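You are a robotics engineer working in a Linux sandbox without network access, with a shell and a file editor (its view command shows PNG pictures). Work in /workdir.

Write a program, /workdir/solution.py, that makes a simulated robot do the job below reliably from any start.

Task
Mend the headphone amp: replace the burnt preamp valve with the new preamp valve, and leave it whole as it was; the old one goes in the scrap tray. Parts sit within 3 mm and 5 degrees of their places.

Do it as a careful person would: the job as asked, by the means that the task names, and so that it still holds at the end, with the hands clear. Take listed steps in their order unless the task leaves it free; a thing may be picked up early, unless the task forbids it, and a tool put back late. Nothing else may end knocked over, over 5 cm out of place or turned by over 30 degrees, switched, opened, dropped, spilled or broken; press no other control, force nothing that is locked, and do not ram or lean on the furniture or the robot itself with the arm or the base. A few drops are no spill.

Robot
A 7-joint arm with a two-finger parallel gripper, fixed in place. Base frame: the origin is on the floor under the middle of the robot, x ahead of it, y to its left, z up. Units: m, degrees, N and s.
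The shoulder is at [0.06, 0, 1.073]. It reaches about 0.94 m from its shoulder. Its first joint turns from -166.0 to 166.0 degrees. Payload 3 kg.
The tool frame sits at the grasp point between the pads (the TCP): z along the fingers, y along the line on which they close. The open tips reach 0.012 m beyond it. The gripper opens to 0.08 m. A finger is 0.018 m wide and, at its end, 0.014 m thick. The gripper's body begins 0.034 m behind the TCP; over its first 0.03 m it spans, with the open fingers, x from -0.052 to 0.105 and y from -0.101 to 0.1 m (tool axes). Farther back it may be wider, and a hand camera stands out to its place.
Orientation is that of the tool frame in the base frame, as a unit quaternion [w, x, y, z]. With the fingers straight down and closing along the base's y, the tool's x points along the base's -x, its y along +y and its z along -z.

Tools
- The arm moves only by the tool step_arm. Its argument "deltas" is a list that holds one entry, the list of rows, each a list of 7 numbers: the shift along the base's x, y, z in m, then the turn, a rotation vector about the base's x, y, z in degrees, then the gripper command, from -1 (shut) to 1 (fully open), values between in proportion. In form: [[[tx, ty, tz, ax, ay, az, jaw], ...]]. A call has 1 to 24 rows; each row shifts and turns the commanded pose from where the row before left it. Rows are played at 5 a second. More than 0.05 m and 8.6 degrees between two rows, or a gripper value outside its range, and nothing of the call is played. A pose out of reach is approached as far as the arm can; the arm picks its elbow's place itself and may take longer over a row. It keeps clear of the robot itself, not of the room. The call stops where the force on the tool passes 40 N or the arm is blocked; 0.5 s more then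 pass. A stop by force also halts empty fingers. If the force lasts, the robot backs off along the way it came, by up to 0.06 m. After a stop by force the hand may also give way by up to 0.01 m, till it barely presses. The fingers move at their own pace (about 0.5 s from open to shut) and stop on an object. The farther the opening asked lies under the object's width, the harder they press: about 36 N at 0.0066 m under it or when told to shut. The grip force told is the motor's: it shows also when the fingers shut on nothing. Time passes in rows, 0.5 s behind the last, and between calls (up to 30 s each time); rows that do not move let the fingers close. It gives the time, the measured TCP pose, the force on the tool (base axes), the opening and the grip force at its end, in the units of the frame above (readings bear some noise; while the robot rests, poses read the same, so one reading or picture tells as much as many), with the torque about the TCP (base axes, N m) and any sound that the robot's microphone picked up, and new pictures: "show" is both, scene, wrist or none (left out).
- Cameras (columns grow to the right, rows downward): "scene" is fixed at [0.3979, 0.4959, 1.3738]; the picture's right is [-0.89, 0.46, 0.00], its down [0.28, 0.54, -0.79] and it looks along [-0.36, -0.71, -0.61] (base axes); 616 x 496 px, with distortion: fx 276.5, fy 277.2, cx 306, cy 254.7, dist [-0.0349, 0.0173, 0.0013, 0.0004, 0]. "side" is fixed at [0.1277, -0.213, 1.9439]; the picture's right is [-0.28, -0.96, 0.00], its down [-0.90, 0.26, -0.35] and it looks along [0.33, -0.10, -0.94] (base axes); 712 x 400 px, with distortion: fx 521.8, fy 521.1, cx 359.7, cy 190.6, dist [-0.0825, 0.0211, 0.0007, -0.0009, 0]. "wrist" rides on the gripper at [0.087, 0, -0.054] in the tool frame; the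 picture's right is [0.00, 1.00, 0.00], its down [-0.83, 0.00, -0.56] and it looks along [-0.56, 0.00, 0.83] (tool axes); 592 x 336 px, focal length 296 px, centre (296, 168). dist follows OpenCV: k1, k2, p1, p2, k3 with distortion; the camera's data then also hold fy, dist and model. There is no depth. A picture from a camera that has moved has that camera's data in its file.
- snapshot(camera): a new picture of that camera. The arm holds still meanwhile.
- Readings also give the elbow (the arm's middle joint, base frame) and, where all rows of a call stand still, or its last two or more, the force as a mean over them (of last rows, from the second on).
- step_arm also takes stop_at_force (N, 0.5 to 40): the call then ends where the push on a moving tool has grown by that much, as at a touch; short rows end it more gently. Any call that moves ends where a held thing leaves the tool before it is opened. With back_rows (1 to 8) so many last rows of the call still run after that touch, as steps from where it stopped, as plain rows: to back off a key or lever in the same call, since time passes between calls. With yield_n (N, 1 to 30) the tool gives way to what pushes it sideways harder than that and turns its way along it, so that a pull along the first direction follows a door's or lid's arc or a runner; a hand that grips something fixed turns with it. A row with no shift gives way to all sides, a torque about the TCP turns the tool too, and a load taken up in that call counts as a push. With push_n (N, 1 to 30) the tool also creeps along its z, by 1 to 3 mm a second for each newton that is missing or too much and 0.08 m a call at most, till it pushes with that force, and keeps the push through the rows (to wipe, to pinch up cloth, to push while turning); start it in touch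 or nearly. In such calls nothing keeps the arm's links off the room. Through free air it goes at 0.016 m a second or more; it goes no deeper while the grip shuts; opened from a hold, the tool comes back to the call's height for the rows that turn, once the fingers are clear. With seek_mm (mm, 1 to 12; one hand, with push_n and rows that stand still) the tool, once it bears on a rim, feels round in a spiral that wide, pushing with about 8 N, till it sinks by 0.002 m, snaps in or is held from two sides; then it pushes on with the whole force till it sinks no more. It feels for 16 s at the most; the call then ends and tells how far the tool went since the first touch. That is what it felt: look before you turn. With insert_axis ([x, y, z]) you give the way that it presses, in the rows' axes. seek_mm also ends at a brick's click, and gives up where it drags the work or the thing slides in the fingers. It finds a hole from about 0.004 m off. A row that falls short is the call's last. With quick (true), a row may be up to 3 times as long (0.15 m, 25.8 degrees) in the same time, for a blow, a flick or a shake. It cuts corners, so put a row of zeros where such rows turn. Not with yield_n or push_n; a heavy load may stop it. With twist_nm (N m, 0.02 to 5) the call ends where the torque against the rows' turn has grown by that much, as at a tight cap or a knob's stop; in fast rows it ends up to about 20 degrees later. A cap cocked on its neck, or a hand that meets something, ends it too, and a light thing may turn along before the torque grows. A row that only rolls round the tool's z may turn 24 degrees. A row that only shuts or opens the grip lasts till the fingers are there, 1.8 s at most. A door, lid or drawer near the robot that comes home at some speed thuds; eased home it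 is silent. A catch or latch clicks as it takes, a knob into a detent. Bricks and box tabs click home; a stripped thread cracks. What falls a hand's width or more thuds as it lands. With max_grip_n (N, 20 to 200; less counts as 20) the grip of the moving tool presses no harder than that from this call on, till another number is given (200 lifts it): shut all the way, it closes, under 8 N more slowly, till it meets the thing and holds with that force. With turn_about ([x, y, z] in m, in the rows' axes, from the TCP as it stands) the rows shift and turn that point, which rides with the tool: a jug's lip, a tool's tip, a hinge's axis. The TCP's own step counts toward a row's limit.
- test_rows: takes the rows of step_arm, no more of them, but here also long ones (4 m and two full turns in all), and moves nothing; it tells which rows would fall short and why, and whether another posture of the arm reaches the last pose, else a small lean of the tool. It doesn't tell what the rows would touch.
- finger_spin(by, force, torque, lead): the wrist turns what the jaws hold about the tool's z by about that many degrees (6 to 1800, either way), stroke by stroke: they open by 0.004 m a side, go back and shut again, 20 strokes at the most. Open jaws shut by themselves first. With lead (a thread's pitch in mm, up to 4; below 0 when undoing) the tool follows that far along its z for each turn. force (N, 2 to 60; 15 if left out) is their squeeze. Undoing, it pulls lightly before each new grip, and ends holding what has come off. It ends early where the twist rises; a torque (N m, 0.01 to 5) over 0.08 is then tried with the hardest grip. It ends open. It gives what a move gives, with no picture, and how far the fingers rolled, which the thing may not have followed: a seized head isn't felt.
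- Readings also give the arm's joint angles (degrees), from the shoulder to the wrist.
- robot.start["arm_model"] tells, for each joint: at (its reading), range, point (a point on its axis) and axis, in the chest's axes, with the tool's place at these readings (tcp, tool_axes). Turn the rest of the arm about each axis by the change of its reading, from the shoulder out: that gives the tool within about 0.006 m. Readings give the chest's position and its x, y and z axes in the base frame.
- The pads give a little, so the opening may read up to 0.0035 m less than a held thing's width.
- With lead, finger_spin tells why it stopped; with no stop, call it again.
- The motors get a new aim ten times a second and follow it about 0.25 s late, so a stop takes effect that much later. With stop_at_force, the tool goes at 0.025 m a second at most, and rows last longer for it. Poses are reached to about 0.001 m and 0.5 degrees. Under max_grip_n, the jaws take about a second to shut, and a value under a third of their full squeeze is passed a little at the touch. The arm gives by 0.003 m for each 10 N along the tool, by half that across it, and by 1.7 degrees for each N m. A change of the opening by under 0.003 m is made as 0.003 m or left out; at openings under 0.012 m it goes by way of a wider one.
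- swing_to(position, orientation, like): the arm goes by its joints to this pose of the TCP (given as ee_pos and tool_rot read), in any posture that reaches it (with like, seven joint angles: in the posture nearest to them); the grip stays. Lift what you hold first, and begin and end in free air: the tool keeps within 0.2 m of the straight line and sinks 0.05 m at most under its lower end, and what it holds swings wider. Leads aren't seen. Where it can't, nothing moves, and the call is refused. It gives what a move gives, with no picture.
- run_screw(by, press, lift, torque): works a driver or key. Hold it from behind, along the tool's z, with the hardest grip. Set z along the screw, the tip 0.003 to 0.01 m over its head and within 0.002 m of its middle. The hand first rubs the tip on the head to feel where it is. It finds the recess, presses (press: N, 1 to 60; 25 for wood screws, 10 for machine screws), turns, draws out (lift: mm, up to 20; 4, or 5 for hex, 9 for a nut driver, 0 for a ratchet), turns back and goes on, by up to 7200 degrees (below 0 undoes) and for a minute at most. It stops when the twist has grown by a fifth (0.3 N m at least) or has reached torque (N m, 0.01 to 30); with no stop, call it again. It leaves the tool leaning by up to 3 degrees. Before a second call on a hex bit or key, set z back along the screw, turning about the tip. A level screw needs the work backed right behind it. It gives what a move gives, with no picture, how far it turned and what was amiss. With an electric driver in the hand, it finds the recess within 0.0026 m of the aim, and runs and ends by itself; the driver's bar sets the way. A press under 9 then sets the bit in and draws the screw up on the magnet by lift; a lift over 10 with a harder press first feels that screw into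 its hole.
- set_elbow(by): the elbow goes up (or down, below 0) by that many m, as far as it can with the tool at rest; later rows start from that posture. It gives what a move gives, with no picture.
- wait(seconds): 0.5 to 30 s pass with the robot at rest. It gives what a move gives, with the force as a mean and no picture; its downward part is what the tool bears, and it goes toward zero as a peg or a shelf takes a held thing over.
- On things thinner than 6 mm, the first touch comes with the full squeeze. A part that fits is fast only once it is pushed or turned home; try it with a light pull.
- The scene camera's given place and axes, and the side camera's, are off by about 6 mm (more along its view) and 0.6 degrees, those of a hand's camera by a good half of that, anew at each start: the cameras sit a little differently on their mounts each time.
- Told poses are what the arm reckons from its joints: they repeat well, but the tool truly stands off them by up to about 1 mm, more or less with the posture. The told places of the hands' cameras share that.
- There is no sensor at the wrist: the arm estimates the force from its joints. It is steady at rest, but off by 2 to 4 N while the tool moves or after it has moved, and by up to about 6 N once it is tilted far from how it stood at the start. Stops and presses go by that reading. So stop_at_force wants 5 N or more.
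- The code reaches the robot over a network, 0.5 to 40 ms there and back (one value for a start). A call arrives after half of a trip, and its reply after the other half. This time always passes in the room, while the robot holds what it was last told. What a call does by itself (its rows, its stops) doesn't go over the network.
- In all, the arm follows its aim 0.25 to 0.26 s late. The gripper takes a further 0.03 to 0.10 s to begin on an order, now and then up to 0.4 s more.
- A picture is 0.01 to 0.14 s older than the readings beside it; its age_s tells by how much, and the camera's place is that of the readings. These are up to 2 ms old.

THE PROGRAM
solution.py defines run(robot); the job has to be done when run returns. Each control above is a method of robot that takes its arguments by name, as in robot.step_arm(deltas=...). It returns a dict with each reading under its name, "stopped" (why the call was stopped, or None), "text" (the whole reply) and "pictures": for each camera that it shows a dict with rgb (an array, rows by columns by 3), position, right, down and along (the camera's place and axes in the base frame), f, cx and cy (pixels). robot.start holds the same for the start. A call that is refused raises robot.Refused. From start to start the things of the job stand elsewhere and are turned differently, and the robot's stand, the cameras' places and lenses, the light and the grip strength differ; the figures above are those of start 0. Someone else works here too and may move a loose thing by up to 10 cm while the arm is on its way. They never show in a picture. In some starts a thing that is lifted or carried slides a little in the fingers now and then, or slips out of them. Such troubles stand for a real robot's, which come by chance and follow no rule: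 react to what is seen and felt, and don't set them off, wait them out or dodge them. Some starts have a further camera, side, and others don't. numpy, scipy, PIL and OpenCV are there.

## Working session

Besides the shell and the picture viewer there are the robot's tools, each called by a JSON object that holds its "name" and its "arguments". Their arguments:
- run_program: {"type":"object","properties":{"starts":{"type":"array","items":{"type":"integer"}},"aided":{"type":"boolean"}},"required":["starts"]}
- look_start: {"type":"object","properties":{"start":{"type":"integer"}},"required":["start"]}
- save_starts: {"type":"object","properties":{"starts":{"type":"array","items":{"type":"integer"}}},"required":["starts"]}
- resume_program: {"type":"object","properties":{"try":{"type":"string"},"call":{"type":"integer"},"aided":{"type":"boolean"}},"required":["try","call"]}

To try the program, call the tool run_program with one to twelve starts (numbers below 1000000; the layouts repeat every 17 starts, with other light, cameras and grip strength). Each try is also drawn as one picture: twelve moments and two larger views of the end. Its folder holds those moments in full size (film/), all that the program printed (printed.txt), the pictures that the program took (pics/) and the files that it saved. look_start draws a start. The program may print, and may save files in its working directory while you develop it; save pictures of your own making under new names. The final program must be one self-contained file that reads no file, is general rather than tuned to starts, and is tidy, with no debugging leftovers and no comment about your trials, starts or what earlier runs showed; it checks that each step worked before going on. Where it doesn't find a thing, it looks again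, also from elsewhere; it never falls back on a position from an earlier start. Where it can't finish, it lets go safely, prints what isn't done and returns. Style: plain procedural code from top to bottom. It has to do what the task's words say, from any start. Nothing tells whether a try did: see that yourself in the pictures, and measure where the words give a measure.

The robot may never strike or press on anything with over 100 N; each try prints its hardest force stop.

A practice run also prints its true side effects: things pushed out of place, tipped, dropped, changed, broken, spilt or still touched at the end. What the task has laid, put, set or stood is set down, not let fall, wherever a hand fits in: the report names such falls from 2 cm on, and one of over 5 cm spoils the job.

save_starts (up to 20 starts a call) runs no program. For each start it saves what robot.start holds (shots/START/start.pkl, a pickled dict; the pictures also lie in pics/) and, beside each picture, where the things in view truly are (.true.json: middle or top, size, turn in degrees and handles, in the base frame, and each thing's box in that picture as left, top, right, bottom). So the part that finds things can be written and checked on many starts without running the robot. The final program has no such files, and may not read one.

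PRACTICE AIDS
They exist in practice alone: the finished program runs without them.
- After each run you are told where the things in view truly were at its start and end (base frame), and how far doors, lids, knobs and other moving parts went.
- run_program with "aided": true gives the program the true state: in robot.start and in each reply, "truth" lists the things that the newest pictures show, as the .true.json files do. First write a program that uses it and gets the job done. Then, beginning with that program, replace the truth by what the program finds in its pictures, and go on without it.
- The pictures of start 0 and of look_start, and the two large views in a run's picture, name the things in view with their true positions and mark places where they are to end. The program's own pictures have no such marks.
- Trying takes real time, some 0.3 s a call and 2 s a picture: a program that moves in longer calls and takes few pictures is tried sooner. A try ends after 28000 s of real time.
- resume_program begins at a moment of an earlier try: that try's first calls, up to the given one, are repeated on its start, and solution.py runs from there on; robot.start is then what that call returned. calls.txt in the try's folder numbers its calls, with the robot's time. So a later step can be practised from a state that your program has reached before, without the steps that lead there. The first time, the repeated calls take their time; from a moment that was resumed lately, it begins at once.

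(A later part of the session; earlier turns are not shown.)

View /workdir/runs/024_start38/film.png

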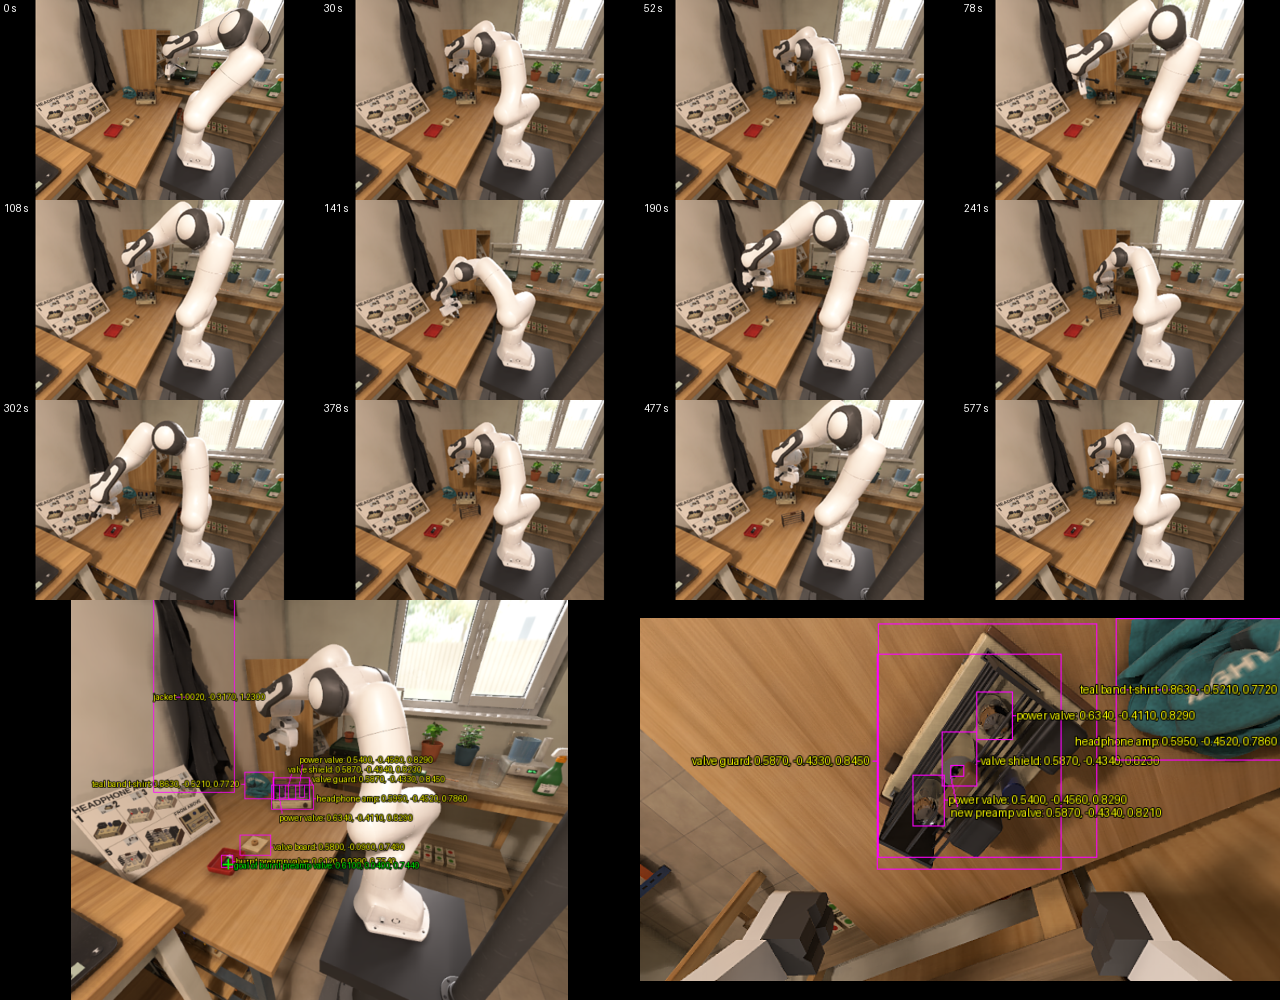

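{"name": "run_program", "arguments": {"starts": [40,41,42,43,44,45,46,47,48,49,50]}}

```text
start 40: the program ran to its end; ended at 598 s after 323 calls; force stops 0; side effects: none; picture: runs/025_start40/film.png
truly, at the start (base frame, m): headphone amp middle [0.582, -0.383, 0.786], turned -119.0 degrees; valve shield middle [0.564, -0.373, 0.823], turned -119.0 degrees; valve guard middle [0.564, -0.373, 0.845], turned -119.0 degrees; power valve middle [0.589, -0.328, 0.829], turned -119.0 degrees; power valve middle [0.538, -0.419, 0.829], turned -119.0 degrees; new preamp valve middle [0.625, -0.117, 0.756], turned 72.0 degrees; burnt preamp valve middle [0.564, -0.373, 0.821], turned -119.0 degrees; scrap tray inside top [0.619, -0.004, 0.744], turned -82.0 degrees; scrap tray middle [0.619, -0.004, 0.752], turned -82.0 degrees; kitchen scale tare button middle [0.544, 0.395, 0.899], slid to -0.0 (shut 0.0, open 0.002); valve board middle [0.624, -0.143, 0.749], turned -88.0 degrees
truly, at the end (base frame, m): headphone amp middle [0.582, -0.383, 0.786], turned -119.0 degrees; valve shield middle [0.564, -0.372, 0.823], turned -120.0 degrees; valve guard middle [0.564, -0.373, 0.845], turned -119.0 degrees; power valve middle [0.589, -0.328, 0.829], turned -119.0 degrees; power valve middle [0.538, -0.419, 0.829], turned -119.0 degrees; new preamp valve middle [0.564, -0.374, 0.821], turned 127.0 degrees; burnt preamp valve middle [0.617, -0.003, 0.754], turned 169.0 degrees; scrap tray inside top [0.619, -0.004, 0.744], turned -82.0 degrees; valve board middle [0.625, -0.143, 0.749], turned -88.0 degrees; jacket middle [1.002, -0.367, 1.23], turned -85.0 degrees
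truly, parts that move: kitchen scale tare button slides from 0 (shut) to 2 (open) mm: -0 at the start, -0 to -0 on the way, -0 at the end
Setback: the valve guard is not where it was.
The amp is mended.

start 41: the program ran to its end; ended at 559 s after 288 calls; force stops 0; side effects: none; picture: runs/025_start41/film.png
truly, at the start (base frame, m): headphone amp middle [0.77, 0.212, 0.786], turned -65.0 degrees; valve shield middle [0.751, 0.203, 0.823], turned -65.0 degrees; valve guard middle [0.751, 0.203, 0.845], turned -65.0 degrees; power valve middle [0.729, 0.25, 0.829], turned -65.0 degrees; power valve middle [0.773, 0.156, 0.829], turned -65.0 degrees; new preamp valve middle [0.482, 0.446, 0.75], turned -50.0 degrees; burnt preamp valve middle [0.751, 0.203, 0.821], turned -65.0 degrees; scrap tray inside top [0.402, 0.448, 0.744], turned -23.0 degrees; cress seedling middle [0.792, -0.368, 0.913], turned 125.0 degrees
truly, at the end (base frame, m): headphone amp middle [0.77, 0.212, 0.786], turned -65.0 degrees; valve shield middle [0.752, 0.204, 0.823], turned -66.0 degrees; valve guard middle [0.751, 0.204, 0.845], turned -65.0 degrees; power valve middle [0.729, 0.25, 0.829], turned -65.0 degrees; power valve middle [0.773, 0.156, 0.829], turned -65.0 degrees; new preamp valve middle [0.752, 0.203, 0.821], turned -139.0 degrees; burnt preamp valve middle [0.4, 0.45, 0.754], turned -125.0 degrees; scrap tray inside top [0.402, 0.448, 0.744], turned -23.0 degrees; teal band t-shirt middle [1.014, 0.277, 0.772], its own corners (two of the hem, then the upper outer ends) [[0.961, 0.218, 0.741], [1.006, 0.275, 0.741], [1.118, 0.242, 0.741], [0.921, 0.293, 0.741]], the middle of its top edge [1.089, 0.321, 0.745], 21% lying open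; valve board middle [0.514, 0.379, 0.749], turned -23.0 degrees; jacket middle [0.968, 0.519, 1.23], turned -40.0 degrees
truly, parts that move: kitchen scale tare button slides from 0 (shut) to 2 (open) mm: -0 at the start, -0 to -0 on the way, -0 at the end
The amp is mended.

start 42: the program ran to its end; ended at 498 s after 266 calls; force stops 0; side effects: none; picture: runs/025_start42/film.png
truly, at the start (base frame, m): headphone amp middle [0.798, 0.173, 0.786], turned -46.0 degrees; valve shield middle [0.783, 0.158, 0.823], turned -46.0 degrees; valve guard middle [0.783, 0.158, 0.845], turned -46.0 degrees; power valve middle [0.747, 0.196, 0.829], turned -46.0 degrees; power valve middle [0.819, 0.121, 0.829], turned -46.0 degrees; new preamp valve middle [0.561, 0.389, 0.76], turned 171.0 degrees; scrap tray inside top [0.455, 0.453, 0.744], turned -47.0 degrees; valve board middle [0.55, 0.348, 0.749], turned -57.0 degrees; scrap tray middle [0.455, 0.453, 0.752], turned -47.0 degrees
truly, at the end (base frame, m): headphone amp middle [0.798, 0.173, 0.786], turned -46.0 degrees; valve shield middle [0.783, 0.158, 0.823], turned -46.0 degrees; valve guard middle [0.783, 0.158, 0.845], turned -46.0 degrees; power valve middle [0.747, 0.196, 0.829], turned -46.0 degrees; power valve middle [0.819, 0.121, 0.829], turned -46.0 degrees; new preamp valve middle [0.783, 0.158, 0.821], turned -163.0 degrees; burnt preamp valve middle [0.453, 0.453, 0.754], turned -137.0 degrees; scrap tray inside top [0.455, 0.453, 0.744], turned -47.0 degrees; teal band t-shirt middle [1.049, 0.242, 0.772], its own corners (two of the hem, then the upper outer ends) [[0.996, 0.183, 0.741], [1.042, 0.24, 0.741], [1.154, 0.207, 0.741], [0.956, 0.258,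 0.741]], the middle of its top edge [1.124, 0.285, 0.745], 21% lying open; jacket middle [1.004, 0.484, 1.23], turned -40.0 degrees
truly, parts that move: kitchen scale tare button slides from 0 (shut) to 2 (open) mm: -0 at the start, -0 to -0 on the way, -0 at the end
The amp is mended.

start 43: the program ran to its end; ended at 641 s after 334 calls; force stops 0; side effects: none; picture: runs/025_start43/film.png
truly, at the start (base frame, m): headphone amp middle [0.74, -0.005, 0.786], turned -11.0 degrees; valve shield middle [0.737, -0.026, 0.823], turned -11.0 degrees; valve guard middle [0.737, -0.026, 0.845], turned -11.0 degrees; power valve middle [0.686, -0.016, 0.829], turned -11.0 degrees; power valve middle [0.788, -0.035, 0.829], turned -11.0 degrees; new preamp valve middle [0.581, 0.34, 0.756], turned 132.0 degrees; scrap tray inside top [0.505, 0.424, 0.744], turned -35.0 degrees; scrap tray middle [0.505, 0.424, 0.752], turned -35.0 degrees; valve board middle [0.606, 0.33, 0.749], turned -48.0 degrees
truly, at the end (base frame, m): headphone amp middle [0.74, -0.005, 0.786], turned -11.0 degrees; valve shield middle [0.737, -0.025, 0.823], turned -18.0 degrees; valve guard middle [0.736, -0.025, 0.845], turned -11.0 degrees; power valve middle [0.686, -0.016, 0.829], turned -11.0 degrees; power valve middle [0.788, -0.035, 0.829], turned -11.0 degrees; new preamp valve middle [0.737, -0.025, 0.821], turned 33.0 degrees; burnt preamp valve middle [0.499, 0.43, 0.754], turned 55.0 degrees; scrap tray inside top [0.505, 0.424, 0.744], turned -35.0 degrees; cress seedling middle [0.863, -0.438, 0.913], turned 125.0 degrees
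truly, parts that move: kitchen scale tare button slides from 0 (shut) to 2 (open) mm: -0 at the start, -0 to -0 on the way, -0 at the end; heated propagator lamp switch turns from 0 (shut) to 48 (open) degrees: -0 at the start, -0 to -0 on the way, -0 at the end; heated propagator warmth selector turns from 0 (shut) to 150 (open) degrees: 0 at the start, 0 to 0 on the way, 0 at the end
Setback: the new valve slipped out of the fingers.
The amp is mended.

start 44: the program ran to its end; ended at 582 s after 297 calls; force stops 0; side effects: none; picture: runs/025_start44/film.png
truly, at the start (base frame, m): headphone amp middle [0.829, 0.112, 0.786], turned -17.0 degrees; valve shield middle [0.823, 0.093, 0.823], turned -17.0 degrees; valve guard middle [0.823, 0.093, 0.845], turned -17.0 degrees; power valve middle [0.773, 0.108, 0.829], turned -17.0 degrees; power valve middle [0.873, 0.077, 0.829], turned -17.0 degrees; new preamp valve middle [0.573, 0.343, 0.757], turned 146.0 degrees; scrap tray inside top [0.474, 0.451, 0.744], turned -43.0 degrees
truly, at the end (base frame, m): headphone amp middle [0.829, 0.112, 0.786], turned -17.0 degrees; valve shield middle [0.823, 0.094, 0.823], turned -17.0 degrees; valve guard middle [0.823, 0.093, 0.845], turned -17.0 degrees; power valve middle [0.773, 0.108, 0.829], turned -17.0 degrees; power valve middle [0.873, 0.077, 0.829], turned -17.0 degrees; new preamp valve middle [0.823, 0.093, 0.821], turned 159.0 degrees; burnt preamp valve middle [0.468, 0.455, 0.754], turned 61.0 degrees; scrap tray inside top [0.474, 0.451, 0.744], turned -43.0 degrees; teal band t-shirt middle [1.049, 0.242, 0.772], its own corners (two of the hem, then the upper outer ends) [[0.996, 0.183, 0.741], [1.041, 0.24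, 0.741], [1.154, 0.207, 0.741], [0.956, 0.258, 0.741]], the middle of its top edge [1.124, 0.285, 0.745], 21% lying open; heated propagator lamp switch middle [1.092, -0.272, 0.885], turned to -0.0 degrees (shut 0.0, open 48.0)
truly, parts that move: kitchen scale tare button slides from 0 (shut) to 2 (open) mm: -0 at the start, -0 to -0 on the way, -0 at the end; heated propagator lamp switch turns from 0 (shut) to 48 (open) degrees: -0 at the start, -0 to -0 on the way, -0 at the end; heated propagator warmth selector turns from 0 (shut) to 150 (open) degrees: 0 at the start, 0 to 0 on the way, 0 at the end
The amp is mended.

start 45: the program ran to its end; ended at 619 s after 311 calls; force stops 0; side effects: none; picture: runs/025_start45/film.png
truly, at the start (base frame, m): headphone amp middle [0.654, -0.457, 0.786], turned -38.0 degrees; valve shield middle [0.642, -0.473, 0.823], turned -38.0 degrees; valve guard middle [0.642, -0.473, 0.845], turned -38.0 degrees; power valve middle [0.601, -0.441, 0.829], turned -38.0 degrees; power valve middle [0.682, -0.505, 0.829], turned -38.0 degrees; new preamp valve middle [0.527, -0.243, 0.756], turned -101.0 degrees; scrap tray inside top [0.564, -0.11, 0.744], turned -91.0 degrees
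truly, at the end (base frame, m): headphone amp middle [0.654, -0.457, 0.786], turned -38.0 degrees; valve shield middle [0.642, -0.473, 0.823], turned -39.0 degrees; valve guard middle [0.642, -0.473, 0.845], turned -38.0 degrees; power valve middle [0.601, -0.441, 0.829], turned -38.0 degrees; power valve middle [0.682, -0.505, 0.829], turned -38.0 degrees; new preamp valve middle [0.642, -0.473, 0.821], turned 113.0 degrees; burnt preamp valve middle [0.565, -0.108, 0.754], turned 18.0 degrees; scrap tray inside top [0.564, -0.11, 0.744], turned -91.0 degrees; jacket middle [1.002, -0.467, 1.23], turned -85.0 degrees; teal band t-shirt middle [0.863, -0.671, 0.772], its own corners (two of the hem, then the upper outer ends) [[0.784, -0.675, 0.741], [0.856, -0.667, 0.741], [0.912, -0.769, 0.741], [0.808, -0.594, 0.741]], the middle of its top edge [0.947, -0.693, 0.745], 21% lying open; valve board middle [0.582, -0.246, 0.749], turned -100.0 degrees
truly, parts that move: kitchen scale tare button slides from 0 (shut) to 2 (open) mm: -0 at the start, -0 to -0 on the way, -0 at the end; toaster browning dial turns from 0 (shut) to 250 (open) degrees: 100 at the start, 100 to 100 on the way, 100 at the end; toaster lever slides from 0 (shut) to 76 (open) mm: -0 at the start, -0 to -0 on the way, -0 at the end
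The amp is mended.

start 46: the program ran to its end; ended at 714 s after 356 calls; force stops 0; side effects: none; picture: runs/025_start46/film.png
truly, at the start (base frame, m): headphone amp middle [0.738, -0.027, 0.786], turned -54.0 degrees; valve shield middle [0.721, -0.039, 0.823], turned -54.0 degrees; valve guard middle [0.721, -0.039, 0.845], turned -54.0 degrees; power valve middle [0.691, 0.003, 0.829], turned -54.0 degrees; power valve middle [0.752, -0.081, 0.829], turned -54.0 degrees; new preamp valve middle [0.579, 0.404, 0.758], turned 93.0 degrees; scrap tray inside top [0.502, 0.488, 0.744], turned -45.0 degrees
truly, at the end (base frame, m): headphone amp middle [0.738, -0.027, 0.786], turned -54.0 degrees; valve shield middle [0.722, -0.039, 0.823], turned -56.0 degrees; valve guard middle [0.722, -0.039, 0.845], turned -54.0 degrees; power valve middle [0.691, 0.003, 0.829], turned -54.0 degrees; power valve middle [0.752, -0.081, 0.829], turned -54.0 degrees; new preamp valve middle [0.722, -0.04, 0.821], turned -129.0 degrees; burnt preamp valve middle [0.5, 0.488, 0.754], turned 41.0 degrees; scrap tray inside top [0.502, 0.488, 0.744], turned -45.0 degrees; cress seedling middle [0.863, -0.368, 0.913], turned 125.0 degrees
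Setback: the new valve is not where it was.
The amp is mended.

start 47: the program ran to its end; ended at 553 s after 298 calls; force stops 0; side effects: none; picture: runs/025_start47/film.png
truly, at the start (base frame, m): headphone amp middle [0.684, -0.434, 0.786], turned -94.0 degrees; valve shield middle [0.664, -0.432, 0.823], turned -94.0 degrees; valve guard middle [0.664, -0.432, 0.845], turned -94.0 degrees; power valve middle [0.667, -0.381, 0.829], turned -94.0 degrees; power valve middle [0.661, -0.484, 0.829], turned -94.0 degrees; new preamp valve middle [0.552, -0.22, 0.759], turned -178.0 degrees; burnt preamp valve middle [0.664, -0.432, 0.821], turned -94.0 degrees; scrap tray inside top [0.564, -0.057, 0.744], turned -102.0 degrees
truly, at the end (base frame, m): headphone amp middle [0.684, -0.434, 0.786], turned -94.0 degrees; valve shield middle [0.664, -0.433, 0.823], turned -94.0 degrees; valve guard middle [0.664, -0.433, 0.845], turned -93.0 degrees; power valve middle [0.667, -0.381, 0.829], turned -94.0 degrees; power valve middle [0.661, -0.484, 0.829], turned -94.0 degrees; new preamp valve middle [0.664, -0.433, 0.821], turned 134.0 degrees; burnt preamp valve middle [0.561, -0.055, 0.754], turned -164.0 degrees; scrap tray inside top [0.564, -0.057, 0.744], turned -102.0 degrees; jacket middle [1.002, -0.417, 1.23], turned -85.0 degrees; valve board middle [0.595, -0.196, 0.749], turned -89.0 degrees; teal band t-shirt middle [0.863, -0.621, 0.772], its own corners (two of the hem, then the upper outer ends) [[0.784, -0.625, 0.741], [0.856, -0.617, 0.741], [0.912, -0.719, 0.741], [0.808, -0.544, 0.741]], the middle of its top edge [0.947, -0.643, 0.745], 21% lying open
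truly, parts that move: kitchen scale tare button slides from 0 (shut) to 2 (open) mm: -0 at the start, -0 to -0 on the way, -0 at the end; toaster browning dial turns from 0 (shut) to 250 (open) degrees: 100 at the start, 100 to 100 on the way, 100 at the end; toaster lever slides from 0 (shut) to 76 (open) mm: -0 at the start, -0 to -0 on the way, -0 at the end; toaster cancel button slides from 0 (shut) to 2 (open) mm: -0 at the start, -0 to -0 on the way, -0 at the end
The amp is mended.

start 48: the program ran to its end; ended at 800 s after 431 calls; force stops 0; side effects: none; picture: runs/025_start48/film.png
truly, at the start (base frame, m): headphone amp middle [0.636, 0.301, 0.786], turned 1.0 degrees; valve shield middle [0.637, 0.281, 0.823], turned 1.0 degrees; valve guard middle [0.637, 0.281, 0.845], turned 1.0 degrees; power valve middle [0.585, 0.279, 0.829], turned 1.0 degrees; power valve middle [0.689, 0.282, 0.829], turned 1.0 degrees; new preamp valve middle [0.453, 0.409, 0.756], turned 46.0 degrees; scrap tray inside top [0.403, 0.536, 0.744], turned -54.0 degrees; valve board middle [0.474, 0.426, 0.749], turned -50.0 degrees; scrap tray middle [0.403, 0.536, 0.752], turned -54.0 degrees
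truly, at the end (base frame, m): headphone amp middle [0.636, 0.301, 0.786], turned 1.0 degrees; valve shield middle [0.637, 0.28, 0.823], turned 0.0 degrees; valve guard middle [0.636, 0.28, 0.845], turned 1.0 degrees; power valve middle [0.585, 0.279, 0.829], turned 1.0 degrees; power valve middle [0.689, 0.282, 0.829], turned 1.0 degrees; new preamp valve middle [0.637, 0.281, 0.821], turned -103.0 degrees; burnt preamp valve middle [0.4, 0.539, 0.754], turned 49.0 degrees; scrap tray inside top [0.403, 0.536, 0.744], turned -54.0 degrees; valve board middle [0.474, 0.426, 0.749], turned -50.0 degrees; jacket middle [0.933, 0.555, 1.23], turned -40.0 degrees; teal band t-shirt middle [0.978, 0.313, 0.772], its own corners (two of the hem, then the upper outer ends) [[0.926, 0.254, 0.741], [0.971, 0.311, 0.741], [1.083, 0.278, 0.741], [0.885, 0.328, 0.741]], the middle of its top edge [1.054, 0.356, 0.745], 21% lying open
truly, parts that move: kitchen scale tare button slides from 0 (shut) to 2 (open) mm: -0 at the start, -0 to -0 on the way, -0 at the end; toaster browning dial turns from 0 (shut) to 250 (open) degrees: 100 at the start, 100 to 100 on the way, 100 at the end; toaster lever slides from 0 (shut) to 76 (open) mm: -0 at the start, -0 to -0 on the way, -0 at the end
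Setback: the new valve is not to be found.
The amp is mended.

start 49: the program ran to its end; ended at 562 s after 299 calls; force stops 0; side effects: none; picture: runs/025_start49/film.png
truly, at the start (base frame, m): headphone amp middle [0.539, -0.569, 0.786], turned -150.0 degrees; valve shield middle [0.529, -0.551, 0.823], turned -150.0 degrees; valve guard middle [0.529, -0.551, 0.845], turned -150.0 degrees; power valve middle [0.574, -0.526, 0.829], turned -150.0 degrees; power valve middle [0.484, -0.577, 0.829], turned -150.0 degrees; new preamp valve middle [0.638, -0.119, 0.755], turned -137.0 degrees; scrap tray inside top [0.599, 0.042, 0.744], turned -83.0 degrees
truly, at the end (base frame, m): headphone amp middle [0.539, -0.569, 0.786], turned -150.0 degrees; valve shield middle [0.529, -0.552, 0.823], turned -150.0 degrees; valve guard middle [0.529, -0.552, 0.845], turned -150.0 degrees; power valve middle [0.574, -0.525, 0.829], turned -150.0 degrees; power valve middle [0.484, -0.577, 0.829], turned -150.0 degrees; new preamp valve middle [0.529, -0.552, 0.821], turned 135.0 degrees; burnt preamp valve middle [0.598, 0.044, 0.754], turned -176.0 degrees; scrap tray inside top [0.599, 0.042, 0.744], turned -83.0 degrees; teal band t-shirt middle [0.863, -0.521, 0.772], its own corners (two of the hem, then the upper outer ends) [[0.784, -0.525, 0.741], [0.856, -0.517, 0.741], [0.912, -0.619, 0.741], [0.808, -0.444, 0.741]], the middle of its top edge [0.947, -0.543, 0.745], 21% lying open; heated propagator lamp switch middle [0.53, -0.914, 0.885], turned to -0.0 degrees (shut 0.0, open 48.0); heated propagator warmth selector middle [0.45, -0.921, 0.894], turned to 0.0 degrees (shut 0.0, open 150.0)
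truly, parts that move: kitchen scale tare button slides from 0 (shut) to 2 (open) mm: -0 at the start, -0 to -0 on the way, -0 at the end; heated propagator lamp switch turns from 0 (shut) to 48 (open) degrees: -0 at the start, -0 to -0 on the way, -0 at the end; heated propagator warmth selector turns from 0 (shut) to 150 (open) degrees: 0 at the start, 0 to 0 on the way, 0 at the end
The amp is mended.

start 50: the program ran to its end; ended at 588 s after 302 calls; force stops 0; side effects: none; picture: runs/025_start50/film.png
truly, at the start (base frame, m): headphone amp middle [0.76, 0.048, 0.786], turned -21.0 degrees; valve shield middle [0.752, 0.029, 0.823], turned -21.0 degrees; valve guard middle [0.752, 0.029, 0.845], turned -21.0 degrees; power valve middle [0.704, 0.047, 0.829], turned -21.0 degrees; power valve middle [0.801, 0.01, 0.829], turned -21.0 degrees; new preamp valve middle [0.689, 0.396, 0.758], turned 12.0 degrees; scrap tray inside top [0.585, 0.492, 0.744], turned -51.0 degrees
truly, at the end (base frame, m): headphone amp middle [0.76, 0.048, 0.786], turned -21.0 degrees; valve shield middle [0.753, 0.029, 0.823], turned -21.0 degrees; valve guard middle [0.753, 0.028, 0.845], turned -21.0 degrees; power valve middle [0.704, 0.047, 0.829], turned -21.0 degrees; power valve middle [0.801, 0.01, 0.829], turned -21.0 degrees; new preamp valve middle [0.753, 0.029, 0.821], turned 161.0 degrees; burnt preamp valve middle [0.586, 0.494, 0.754], turned 43.0 degrees; scrap tray inside top [0.585, 0.492, 0.744], turned -51.0 degrees; cress seedling middle [0.933, -0.368, 0.913], turned 125.0 degrees
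truly, parts that move: kitchen scale tare button slides from 0 (shut) to 2 (open) mm: -0 at the start, -0 to -0 on the way, -0 at the end
The amp is mended.
```

```bash
cd /workdir; ls runs/025_start48 runs/025_start48/pics | head -100; cat runs/025_start48/printed.txt; head -150 runs/025_start48/calls.txt | cut -c1-150 | head -60
```

```text
runs/025_start48:
calls.txt
film
film.png
pics
printed.txt
solution.py

runs/025_start48/pics:
000_scene.json
000_scene.png
000_side.json
000_side.png
000_wrist.json
000_wrist.png
003_wrist.json
003_wrist.png
007_wrist.json
007_wrist.png
011_wrist.json
011_wrist.png
014_wrist.json
014_wrist.png
018_wrist.json
018_wrist.png
022_wrist.json
022_wrist.png
026_wrist.json
026_wrist.png
031_wrist.json
031_wrist.png
036_wrist.json
036_wrist.png
041_wrist.json
041_wrist.png
046_wrist.json
046_wrist.png
051_wrist.json
051_wrist.png
055_wrist.json
055_wrist.png
059_wrist.json
059_wrist.png
063_wrist.json
063_wrist.png
067_wrist.json
067_wrist.png
072_wrist.json
072_wrist.png
077_wrist.json
077_wrist.png
084_wrist.json
084_wrist.png
094_wrist.json
094_wrist.png
105_wrist.json
105_wrist.png
110_wrist.json
110_wrist.png
114_wrist.json
114_wrist.png
121_wrist.json
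121_wrist.png
131_wrist.json
131_wrist.png
142_wrist.json
142_wrist.png
147_wrist.json
147_wrist.png
151_wrist.json
151_wrist.png
156_wrist.json
156_wrist.png
160_wrist.json
160_wrist.png
165_wrist.json
165_wrist.png
169_wrist.json
169_wrist.png
174_wrist.json
174_wrist.png
178_wrist.json
178_wrist.png
183_wrist.json
183_wrist.png
187_wrist.json
187_wrist.png
191_wrist.json
191_wrist.png
196_wrist.json
196_wrist.png
199_wrist.json
199_wrist.png
202_wrist.json
202_wrist.png
206_wrist.json
206_wrist.png
209_wrist.json
209_wrist.png
212_wrist.json
Setback: the new valve is not to be found.
The amp is mended.
1 1.8 s swing_to
2 2.5 s step_arm
3 3.4 s step_arm
4 5.9 s swing_to
5 7.3 s step_arm
6 8.2 s step_arm
7 10.3 s swing_to
8 11.0 s step_arm
9 11.9 s step_arm
10 13.9 s swing_to
11 14.6 s step_arm
12 15.5 s step_arm
13 31.1 s swing_to
14 31.9 s step_arm
15 32.8 s step_arm
16 37.2 s swing_to
17 37.9 s step_arm
18 38.8 s step_arm
19 42.3 s swing_to
20 43.0 s step_arm
21 43.9 s step_arm
22 57.4 s step_arm
23 58.6 s swing_to
24 59.7 s step_arm
25 60.6 s step_arm
26 61.7 s step_arm
27 64.3 s swing_to
28 65.5 s step_arm
29 66.5 s step_arm
30 67.6 s step_arm
31 70.1 s swing_to
32 71.2 s step_arm
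33 72.2 s step_arm
34 73.3 s step_arm
35 76.3 s swing_to
36 77.4 s step_arm
37 78.3 s step_arm
38 84.7 s step_arm
39 87.5 s swing_to
40 88.2 s step_arm
41 89.2 s step_arm
42 92.4 s swing_to
43 93.1 s step_arm
44 94.0 s step_arm
45 97.8 s swing_to
46 98.5 s step_arm
47 99.4 s step_arm
48 102.4 s swing_to
49 103.2 s step_arm
50 104.0 s step_arm
51 110.2 s swing_to
52 111.7 s step_arm
53 112.6 s step_arm
54 113.9 s step_arm
55 117.4 s swing_to
56 118.7 s step_arm
57 119.6 s step_arm
58 120.9 s step_arm
59 124.5 s swing_to
60 125.8 s step_arm
```

```bash
cd /workdir && cat src/a_models.py src/d_look.py
```

```text
"""Mend the headphone amp: swap the burnt preamp valve for the new one.

The new valve is first stood up in the holder on its board, so that it can be taken from
above. Then guard and shield are set aside, the burnt valve is laid in the scrap tray, and
new valve, shield and guard go onto the amp. Everything is found with the hand camera, by
matching simple solid models of the parts to colours and edges. Each step is checked by
sight or touch; if a thing has slipped or been moved, it is found again and the next step
is chosen from where everything then is.
"""
import functools
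import itertools
import operator

import cv2
import numpy as np
from scipy.spatial import ConvexHull
from scipy.spatial.transform import Rotation

TABLE = 0.74  # height of the bench top
UP = np.array([0.0, 0.0, 1.0])

S = {}       # the robot, its last reading, the camera's mount, the map of the bench
PLACE = {}   # thing -> (frame, pose in it); a frame is "room", "tool" or another thing


class Trouble(Exception):
    """A step did not go as planned; the job is taken up again from a fresh look."""


# ---------------------------------------------------------------- poses (4 x 4, metres)

inv = np.linalg.inv
first = operator.itemgetter(0)


def unit(v):
    return np.asarray(v, float) / np.linalg.norm(v, axis=-1, keepdims=True)


def pose(shift=(0, 0, 0), turn=(0, 0, 0)):
    """A pose from a position and a rotation vector in degrees."""
    T = np.eye(4)
    T[:3, :3] = cv2.Rodrigues(np.radians(np.array(turn, float)))[0]
    T[:3, 3] = shift
    return T


def yawed(degrees):
    return pose(turn=(0, 0, degrees))


def raised(T, height):
    return pose((0, 0, height)) @ T


def carry(T, points):
    return np.asarray(points) @ T[:3, :3].T + T[:3, 3]


def turn_between(A, B):
    return Rotation.from_matrix(B[:3, :3] @ A[:3, :3].T).as_rotvec(degrees=True)


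def close(A, B, distance, degrees):
    return (np.linalg.norm((B - A)[:3, 3]) <= distance
            and np.linalg.norm(turn_between(A, B)) <= degrees)


def heading(v):
    return np.degrees(np.arctan2(v[1], v[0]))


def lean(T):
    """The angle between a pose's z axis and the vertical."""
    return np.degrees(np.arccos(np.clip(T[2, 2], -1, 1)))


def where(name, tool=None):
    """The pose of a thing in the room."""
    if name == "room":
        return np.eye(4)
    if name == "tool":
        return S["tool"] if tool is None else tool
    frame, T = PLACE[name]
    return where(frame, tool) @ T


def middle(name):
    return carry(where(name), MIDDLE[name])


def over_bench(name):
    """The height of a thing's lowest point over the bench."""
    return carry(where(name), POINTS[name])[:, 2].min() - TABLE


def riding_on(name):
    """A thing and all that sits on it."""
    return [name] + [n for n, (frame, _) in PLACE.items() if frame == name]


def held():
    return next(iter(riding_on("tool")[1:]), None)


def doubt(name):
    """Mark a thing, and the light things that lie loose near it, for a fresh look."""
    S["unsure"] |= {name} | {n for n in riding_on("room")[1:]
                             if n != "amp" and np.linalg.norm((middle(n) - middle(name))[:2]) < 0.1}


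# ---------------------------------------------------------------- the parts (millimetres)

MOUNT = pose((0.0866, 0, -0.0536), (0, -34.21, 0)) @ yawed(90)  # the hand camera, as told


def block(x, y, z, rounding=0):
    corners = np.array(list(itertools.product(
        *[(min(side) + rounding, max(side) - rounding) for side in (x, y, z)])), float)
    if not rounding:
        return corners
    ball = unit([v for v in itertools.product(range(3), repeat=3) if max(v) == 2])
    return np.vstack([c + rounding * ball * np.sign(c - corners.mean(0)) for c in corners])


def lathe(profile, x=0, y=0, sides=24):
    """A round body about an upright axis, from (height, radius) pairs."""
    a = np.arange(sides) * 2 * np.pi / sides
    return np.vstack([np.c_[x + r * np.cos(a), y + r * np.sin(a), np.full(sides, z)]
                      for z, r in profile])


def drum(bottom, top, radius, x=0, y=0):
    return lathe([(bottom, radius), (top, radius)], x, y)


def bar(y, z):
    return lathe([(-84.5, 1.7), (84.5, 1.7)], y, z, 12)[:, [2, 0, 1]]


def solid(paint, points):
    """The convex hull of the points, with its planes and edges, in metres."""
    points = points / 1000
    hull = ConvexHull(points)
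    normals = hull.equations[:, :3]
    edges = np.array([[*np.delete(face, k), i, j]
                      for i, face in enumerate(hull.simplices)
                      for k, j in enumerate(hull.neighbors[i])
                      if j > i and normals[i] @ normals[j] < 0.9999])
    centre = points.mean(0)
    return dict(paint=paint, ends=points[edges[:, :2]], sides=normals[edges[:, 2:]],
                planes=np.unique(hull.equations.round(7), axis=0), points=points,
                centre=centre, radius=np.linalg.norm(points - centre, axis=1).max())


def valve(body, cap):
    return [("black", lathe([(0, 2.2), (2.5, 3.9), (8, 3.9)])), ("black", drum(8, 18.1, 10.6)),
            (body, drum(18.1, 40.7, 10.2)), (cap, lathe([(40.7, 10.2), (48.5, 10.2), (55.5, 7.5)]))]


def shapes():
    """Each thing stands on z = 0. The amp's origin is under its preamp socket, y to its back."""
    amp = [("brass", block((-99.6, 99.6), (-38.8, 91), (4.5, 49.9), 2)),
           ("blue", drum(50, 85.3, 11.6, 0, 68)),
           ("knob", drum(-50.8, -38.8, 11.4, 68.2, 26.6)[:, [0, 2, 1]]),
           ("china", drum(50, 59, 12.2)), ("bore", drum(58, 59.05, 4.2))]
    guard = [("black", bar(0, 88.1)), ("handle", block((-21.6, 21.6), (-5.8, 5.8), (90, 111), 2))]
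    board = [("ply", block((-41, 41), (-41, 41), (0, 6))),
             ("table", drum(6, 18, 14.1)), ("hole", drum(17, 18.05, 4.2))]
    tray = [("red", block((-52, 52), (-47, 47), (0, 4)))]
    for s in (-1, 1):
        amp += [("walnut", block((s * 99.6, s * 107.3), (-39.2, 91.5), (3.7, 51.1))),
                ("black", block((s * 36.3, s * 87.8), (46.4, 85.7), (45, 92), 6.2)),
                ("chrome", block((s * 80.7, s * 89.8), (-31.7, 31.7), (50, 57))),
                ("china", drum(50, 58.6, 12.2, s * 52)), ("black", drum(58.6, 68.8, 13, s * 52)),
                ("glass", drum(68.8, 108, 13.1, s * 52)),
                ("chrome", lathe([(108, 13.1), (113.8, 13.1), (122.5, 9.6)], s * 52)),
                ("chrome", drum(122.5, 127, 1.5, s * 52))]
        guard += [("black", block((s * 84.5, s * 87.7), (-27.9, 27.9), (0, 91.9)))]
        guard += [("black", bar(s * 25, 21.9 + 22.1 * k)) for k in range(4)]
        board += [("table", block((s * 41, s * 45), (-45, 45), (0, 9))),
                  ("table", block((-41, 41), (s * 41, s * 45), (0, 9)))]
        tray += [("red", block((s * 51, s * 54.5), (-46, 46), (3, 24.2))),
                 ("red", block((-51, 51), (s * 46, s * 49.5), (3, 24.2)))]
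    shield = [("mirror", drum(0, 65.9, 15.6)), ("lid", drum(65.9, 66, 15.6)),
              ("bore", drum(65, 66.05, 7.1)), ("bore", drum(-0.05, 1, 14))]
    pad = block((-11, 11), (-2, 17), (-12, 13))
    finger = [("finger", pad),
              ("finger", np.vstack([pad[pad[:, 2] < 0], block((-13, 13), (0, 30), (-40, -30))]))]
    tip = block((-9.5, 9.5), (0, 14), (-12, 12))
    jaw = [("finger", tip),
           ("finger", np.vstack([tip[tip[:, 2] < 0], block((-11, 11), (0, 30), (-40, -30))]))]
    hand = [("hand", block((-36, 36), (-106, 106), (-100, -33))),
            ("hand", block((-55, -32), (-17, 17), (-80, -43))),
            ("hand", block((-45, 45), (-94, 94), (-162, -100))), ("hand", drum(-295, -100, 58)),
            ("hand", carry(pose(1000 * MOUNT[:3, 3], (0, -34, 0)), block(*[(-16, 16)] * 3)))]
    return dict(amp=amp, guard=guard, shield=shield, board=board, tray=tray,
                finger=finger, jaw=jaw, hand=hand, wrist=[("hand", drum(-135, 135, 58))],
                new=valve("glass", "chrome"), old=valve("soot", "white"))


MODEL = {name: [solid(*part) for part in parts] for name, parts in shapes().items()}
POINTS = {name: np.vstack([s["points"] for s in model]) for name, model in MODEL.items()}
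MIDDLE = {name: (p.min(0) + p.max(0)) / 2 for name, p in POINTS.items()}
TITLE = dict(amp="amp", guard="valve guard", shield="valve shield", board="valve board",
             tray="scrap tray", new="new valve", old="burnt valve")

# Height of each part's foot over the bench when it is home on the amp, or in the board's holder.
SEAT = dict(guard=0.05, shield=0.05, old=0.051, new=0.051)
HOLDER = pose((0, 0, 0.010))
HOMES = {name: [("amp", pose((0, 0, SEAT[name])))] for name in SEAT}
HOMES["new"].append(("board", HOLDER))
# The lift out of its seat that frees a part toward the amp's front.
HEADROOM = dict(guard=0.072, shield=0.072, old=0.016, new=0.016)

FIXTURES = ("amp", "tray", "board")
COVERS = ("guard", "shield")
ROUND = ("shield", "old", "new")


def resting(name, tilt=(0, 0, 0), level=TABLE):
    """The pose of a thing that is tilted so and rests on a level top, its middle over the origin."""
    T = pose(turn=tilt)
    x, y, _ = carry(T, MIDDLE[name])
    return pose((-x, -y, level - min(carry(T, POINTS[name])[:, 2].min(), 0))) @ T


# How each thing may be found, and after how many degrees of turning it looks the same again.
STANCES = {name: [(resting(name), symmetry)] for name, symmetry in zip(FIXTURES, (360, 180, 90))}
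STANCES.update({name: [(resting(name, (0, tilt, 0), TABLE + level), 360 if tilt else 10)
                       for tilt in (0, 90) for level in (0.002, 0.05)] for name in ROUND})
STANCES["shield"].append((resting("shield", (0, 180, 0)), 10))

# Colours relative to the bench, as logarithms of (brightness, red/green, green/blue): mean, spread.
COLOUR = dict(
    table=((0, 0, 0), (0.4, 0.055, 0.11)), brass=((0, -0.17, -0.14), (0.45, 0.05, 0.09)),
    black=((-0.9, -0.2, -0.32), (0.38, 0.07, 0.1)), blue=((-0.57, -0.36, -0.8), (0.45, 0.11, 0.22)),
    walnut=((-0.55, 0.05, -0.07), (0.3, 0.07, 0.12)), knob=((-0.7, -0.08, -0.19), (0.3, 0.08, 0.12)),
    handle=((-0.4, 0.06, -0.06), (0.35, 0.09, 0.12)), glass=((-0.35, -0.21, -0.3), (0.28, 0.06, 0.1)),
    chrome=((-0.35, -0.17, -0.27), (0.5, 0.09, 0.14)), lid=((0.1, -0.21, -0.29), (0.45, 0.06, 0.09)),
    hole=((-0.9, 0.02, -0.03), (0.45, 0.15, 0.18)), bore=((-0.95, -0.1, -0.13), (0.5, 0.13, 0.17)),
    ply=((0.25, -0.13, -0.13), (0.25, 0.04, 0.06)), red=((-0.5, 0.7, -0.3), (0.45, 0.25, 0.1)),
    china=((0.2, -0.19, -0.25), (0.35, 0.05, 0.08)), white=((0.35, -0.19, -0.25), (0.35, 0.07, 0.1)),
    soot=((-0.9, -0.03, -0.03), (0.4, 0.1, 0.15)))
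TO_TONES = np.array([[1 / 3, 1 / 3, 1 / 3], [1, -1, 0], [0, 1, -1]])
LOG_RGB = {paint: inv(TO_TONES) @ mean for paint, (mean, _) in COLOUR.items()}


# ---------------------------------------------------------------- looking

# The agreement with close pictures from which on a thing counts as found.
CONVINCING = dict(amp=0.4, tray=0.4, board=0.5, guard=0.35, shield=0.33, new=0.35, old=0.3)


def photograph():
    picture = note(S["robot"].step_arm(deltas=[still(2)], show="wrist"))["pictures"]["wrist"]
    axes = np.column_stack([picture[key] for key in ("right", "down", "along")])
    tool, rgb = S["tool"].copy(), picture["rgb"].astype(np.float32)
    tool[:3, :3] = Rotation.from_matrix(axes @ MOUNT[:3, :3].T).as_matrix()
    return dict(rgb=rgb, tones=tones(rgb), tool=tool, gap=S["gap"], f=picture["f"],
                centre=np.array([picture["cx"], picture["cy"]]) - 0.5)


def aimed(target, distance, bearing, dip):
    """The pose of the tool whose camera looks at the target along this bearing and dip."""
    cam = pose(target) @ yawed(bearing) @ pose(turn=(0, 90 + dip, 0)) @ pose((0, 0, -distance))
    return cam @ yawed(90) @ inv(MOUNT)


def pictures_from(stations):
    views = []
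    for tool in stations:
        travel(tool)
        views.append(photograph())
    return views


def survey(shift=0):
    """Pictures of the whole bench from high up."""
    bearings = sorted(np.arange(-54, 55, 36) + shift, reverse=bool(S["tool"][1, 3] > 0))
    foot = S["shoulder"] * (1, 1, 0)
    spots = [foot + carry(yawed(b), (0.58 + shift / 300, 0, TABLE)) for b in bearings]
    S["survey"] = pictures_from([aimed(spot, 0.52, b, 75) for spot, b in zip(spots, bearings)])
    if "bench colour" not in S:
        learn_bench_colour(S["survey"])
    chart(S["survey"])


def close_views(target, count, distance):
    """Pictures of a place from bearings far apart; with no distance given, from cruising height."""
    stations = []
    for bearing in range(0, 360, 20):
        highest = (CRUISE + 0.055 - target[2]) / np.sin(np.radians(60))
        for far in np.linspace(distance, highest, 4) if distance and not held() else [highest]:
            tool = aimed(target, far, bearing, 60)
            cost = awkwardness(tool, 0.08, wanted=0.03)
            if cost < 2.5:
                stations.append((cost + 5 * far, bearing, tool))
                break
    if len(stations) < count:
        return []

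    def demerit(choice):
        apart = np.radians([a[1] - b[1] for a, b in itertools.combinations(choice, 2)])
        alike = 1 / (0.05 + np.sin(apart / 2) ** 2) + 2 * np.cos(apart) ** 2
        return sum(map(first, choice)) + alike.sum()

    chosen = [tool for _, _, tool in min(itertools.combinations(stations, count), key=demerit)]
    views = pictures_from(sorted(chosen, key=wrist_angle, reverse=bool(wrist_angle(S["tool"]) > -45)))
    chart(views)
    return views


def calibrate(views):
    """Find how the camera sits on the hand, from pictures of the amp from afar and from near."""
    if agreement("amp", views, ON_BENCH, (9, 7, 5, 3, 2, 2), True) > CONVINCING["amp"]:
        views = views + close_views(middle("amp"), 4, 0.23)
        if agreement("amp", views, ON_BENCH, (5, 3, 2, 2, 2), True) > CONVINCING["amp"]:
            return True
    S["mount"] = MOUNT
    return False


def examine(name, trusted):
    """Look where a thing is thought to be, and round about; tells whether it was found.

    The hand only goes low for a look at a place where the thing has been seen.
    """
    uncalibrated = S["mount"] is MOUNT
    for _ in range(4):
        aim = middle(name)
        views = close_views(aim, 2 if name in FIXTURES and not uncalibrated else 3,
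                            0.24 if trusted and name not in FIXTURES else None)
        if not views:
            return False
        scored = [weigh(name, views, where(name))]
        if scored[0][0] < CONVINCING[name] + 0.12:
            scored += [weigh(name, views, where(frame) @ home) for frame, home in HOMES.get(name, ())]
            scored += recognise(name, views, aim, 0.16 if name in FIXTURES else 0.25)
        score, T = max(scored, key=first)
        PLACE[name] = ("room", T)
        centred = np.linalg.norm(middle(name) - aim) < 0.05
        if centred and uncalibrated:
            return calibrate(views)
        if score < CONVINCING[name] * (1 if centred else 0.4):
            return False
        if centred and (trusted or name in FIXTURES):
            return True
        trusted = score > CONVINCING[name]
    return False


def guesses(name):
    """Where to look for a thing, near first and then everywhere, and whether it is likely there."""
    known = bool(PLACE[name][1][:3, 3].any())
    centre, radius = (middle(name), 0.5) if known else (S["shoulder"] + (0.45, 0, 0), 0.8)
    if known:
        yield where(name), True
    elif name == "new":
        yield recognise(name, S["survey"], middle("board"), 0.16)[0][1], True
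    tried = []
    for shift in (None, 12, -12)[known:]:
        if shift is not None:
            survey(shift)
        found = recognise(name, S["survey"], centre, radius, 8)
        for score, T in found:
            if score > found[0][0] / 2 and all(np.linalg.norm((T - F)[:3, 3]) > 0.08 for F in tried):
                tried.append(T)
                yield T, False


def sits(name, home):
    """Whether a part is at this pose, but for turns that leave it looking the same."""
    off = inv(home) @ where(name)
    twist = np.degrees(abs(off[1, 0])) if name == "guard" else 0
    shift = np.linalg.norm(carry(off, MIDDLE[name]) - MIDDLE[name])
    return shift < 0.002 and max(lean(off), twist) < 3.5


def locate(name):
    """Find a thing afresh, and note what it sits on or in."""
    before, across = PLACE[name], where(name)[:3, 0]
    for T, trusted in guesses(name):
        PLACE[name] = ("room", T)
        if examine(name, trusted):
            break
    else:
        PLACE[name] = before
        raise Trouble(f"the {TITLE[name]} is not to be found")
    S["unsure"].remove(name)
    if name == "guard" and where(name)[:3, 0] @ across < 0:
        PLACE[name] = ("room", where(name) @ yawed(180))
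    for frame, home in HOMES.get(name, ()):
        if sits(name, where(frame) @ home):
            PLACE[name] = (frame, home)
    in_tray = inv(where("tray")) @ where(name)
    if name == "old" and (np.abs(carry(in_tray, MIDDLE[name])) < (0.048, 0.043, 0.035)).all():
        PLACE[name] = ("tray", in_tray)


def still_there(name, view):
    """Check a thing against a last picture before the hand goes down, and refine its place."""
    before = PLACE[name]
    score = agreement(name, [view], ON_BENCH, (6, 4, 2, 2))
    if score < 0.7 * CONVINCING[name] or np.linalg.norm((PLACE[name][1] - before[1])[:3, 3]) > 0.005:
        PLACE[name] = before
        doubt(name)
        raise Trouble(f"the {TITLE[name]} is not where it was")


def check_in_fingers(name, view):
    """Find how the held thing sits in the fingers: as it was gripped, or slid down or swung round."""
    gripped = PLACE[name][1]
    down = -view["tool"][2, :3]
    scored = []
    for drop, swing in itertools.product((0, 0.005, 0.01, 0.015), (0, -4, 4, -8, 8, -14, 14)):
        PLACE[name] = ("tool", pose(down * (drop, 0, drop), (0, swing, 0)) @ gripped)
        score = agreement(name, [view], IN_FINGERS)
        scored.append((score - 0.1 * bool(scored) - 0.003 * abs(swing) - 3 * drop, PLACE[name]))
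        if scored[0][0] > 0.55:
            break
    PLACE[name] = max(scored, key=first)[1]
```

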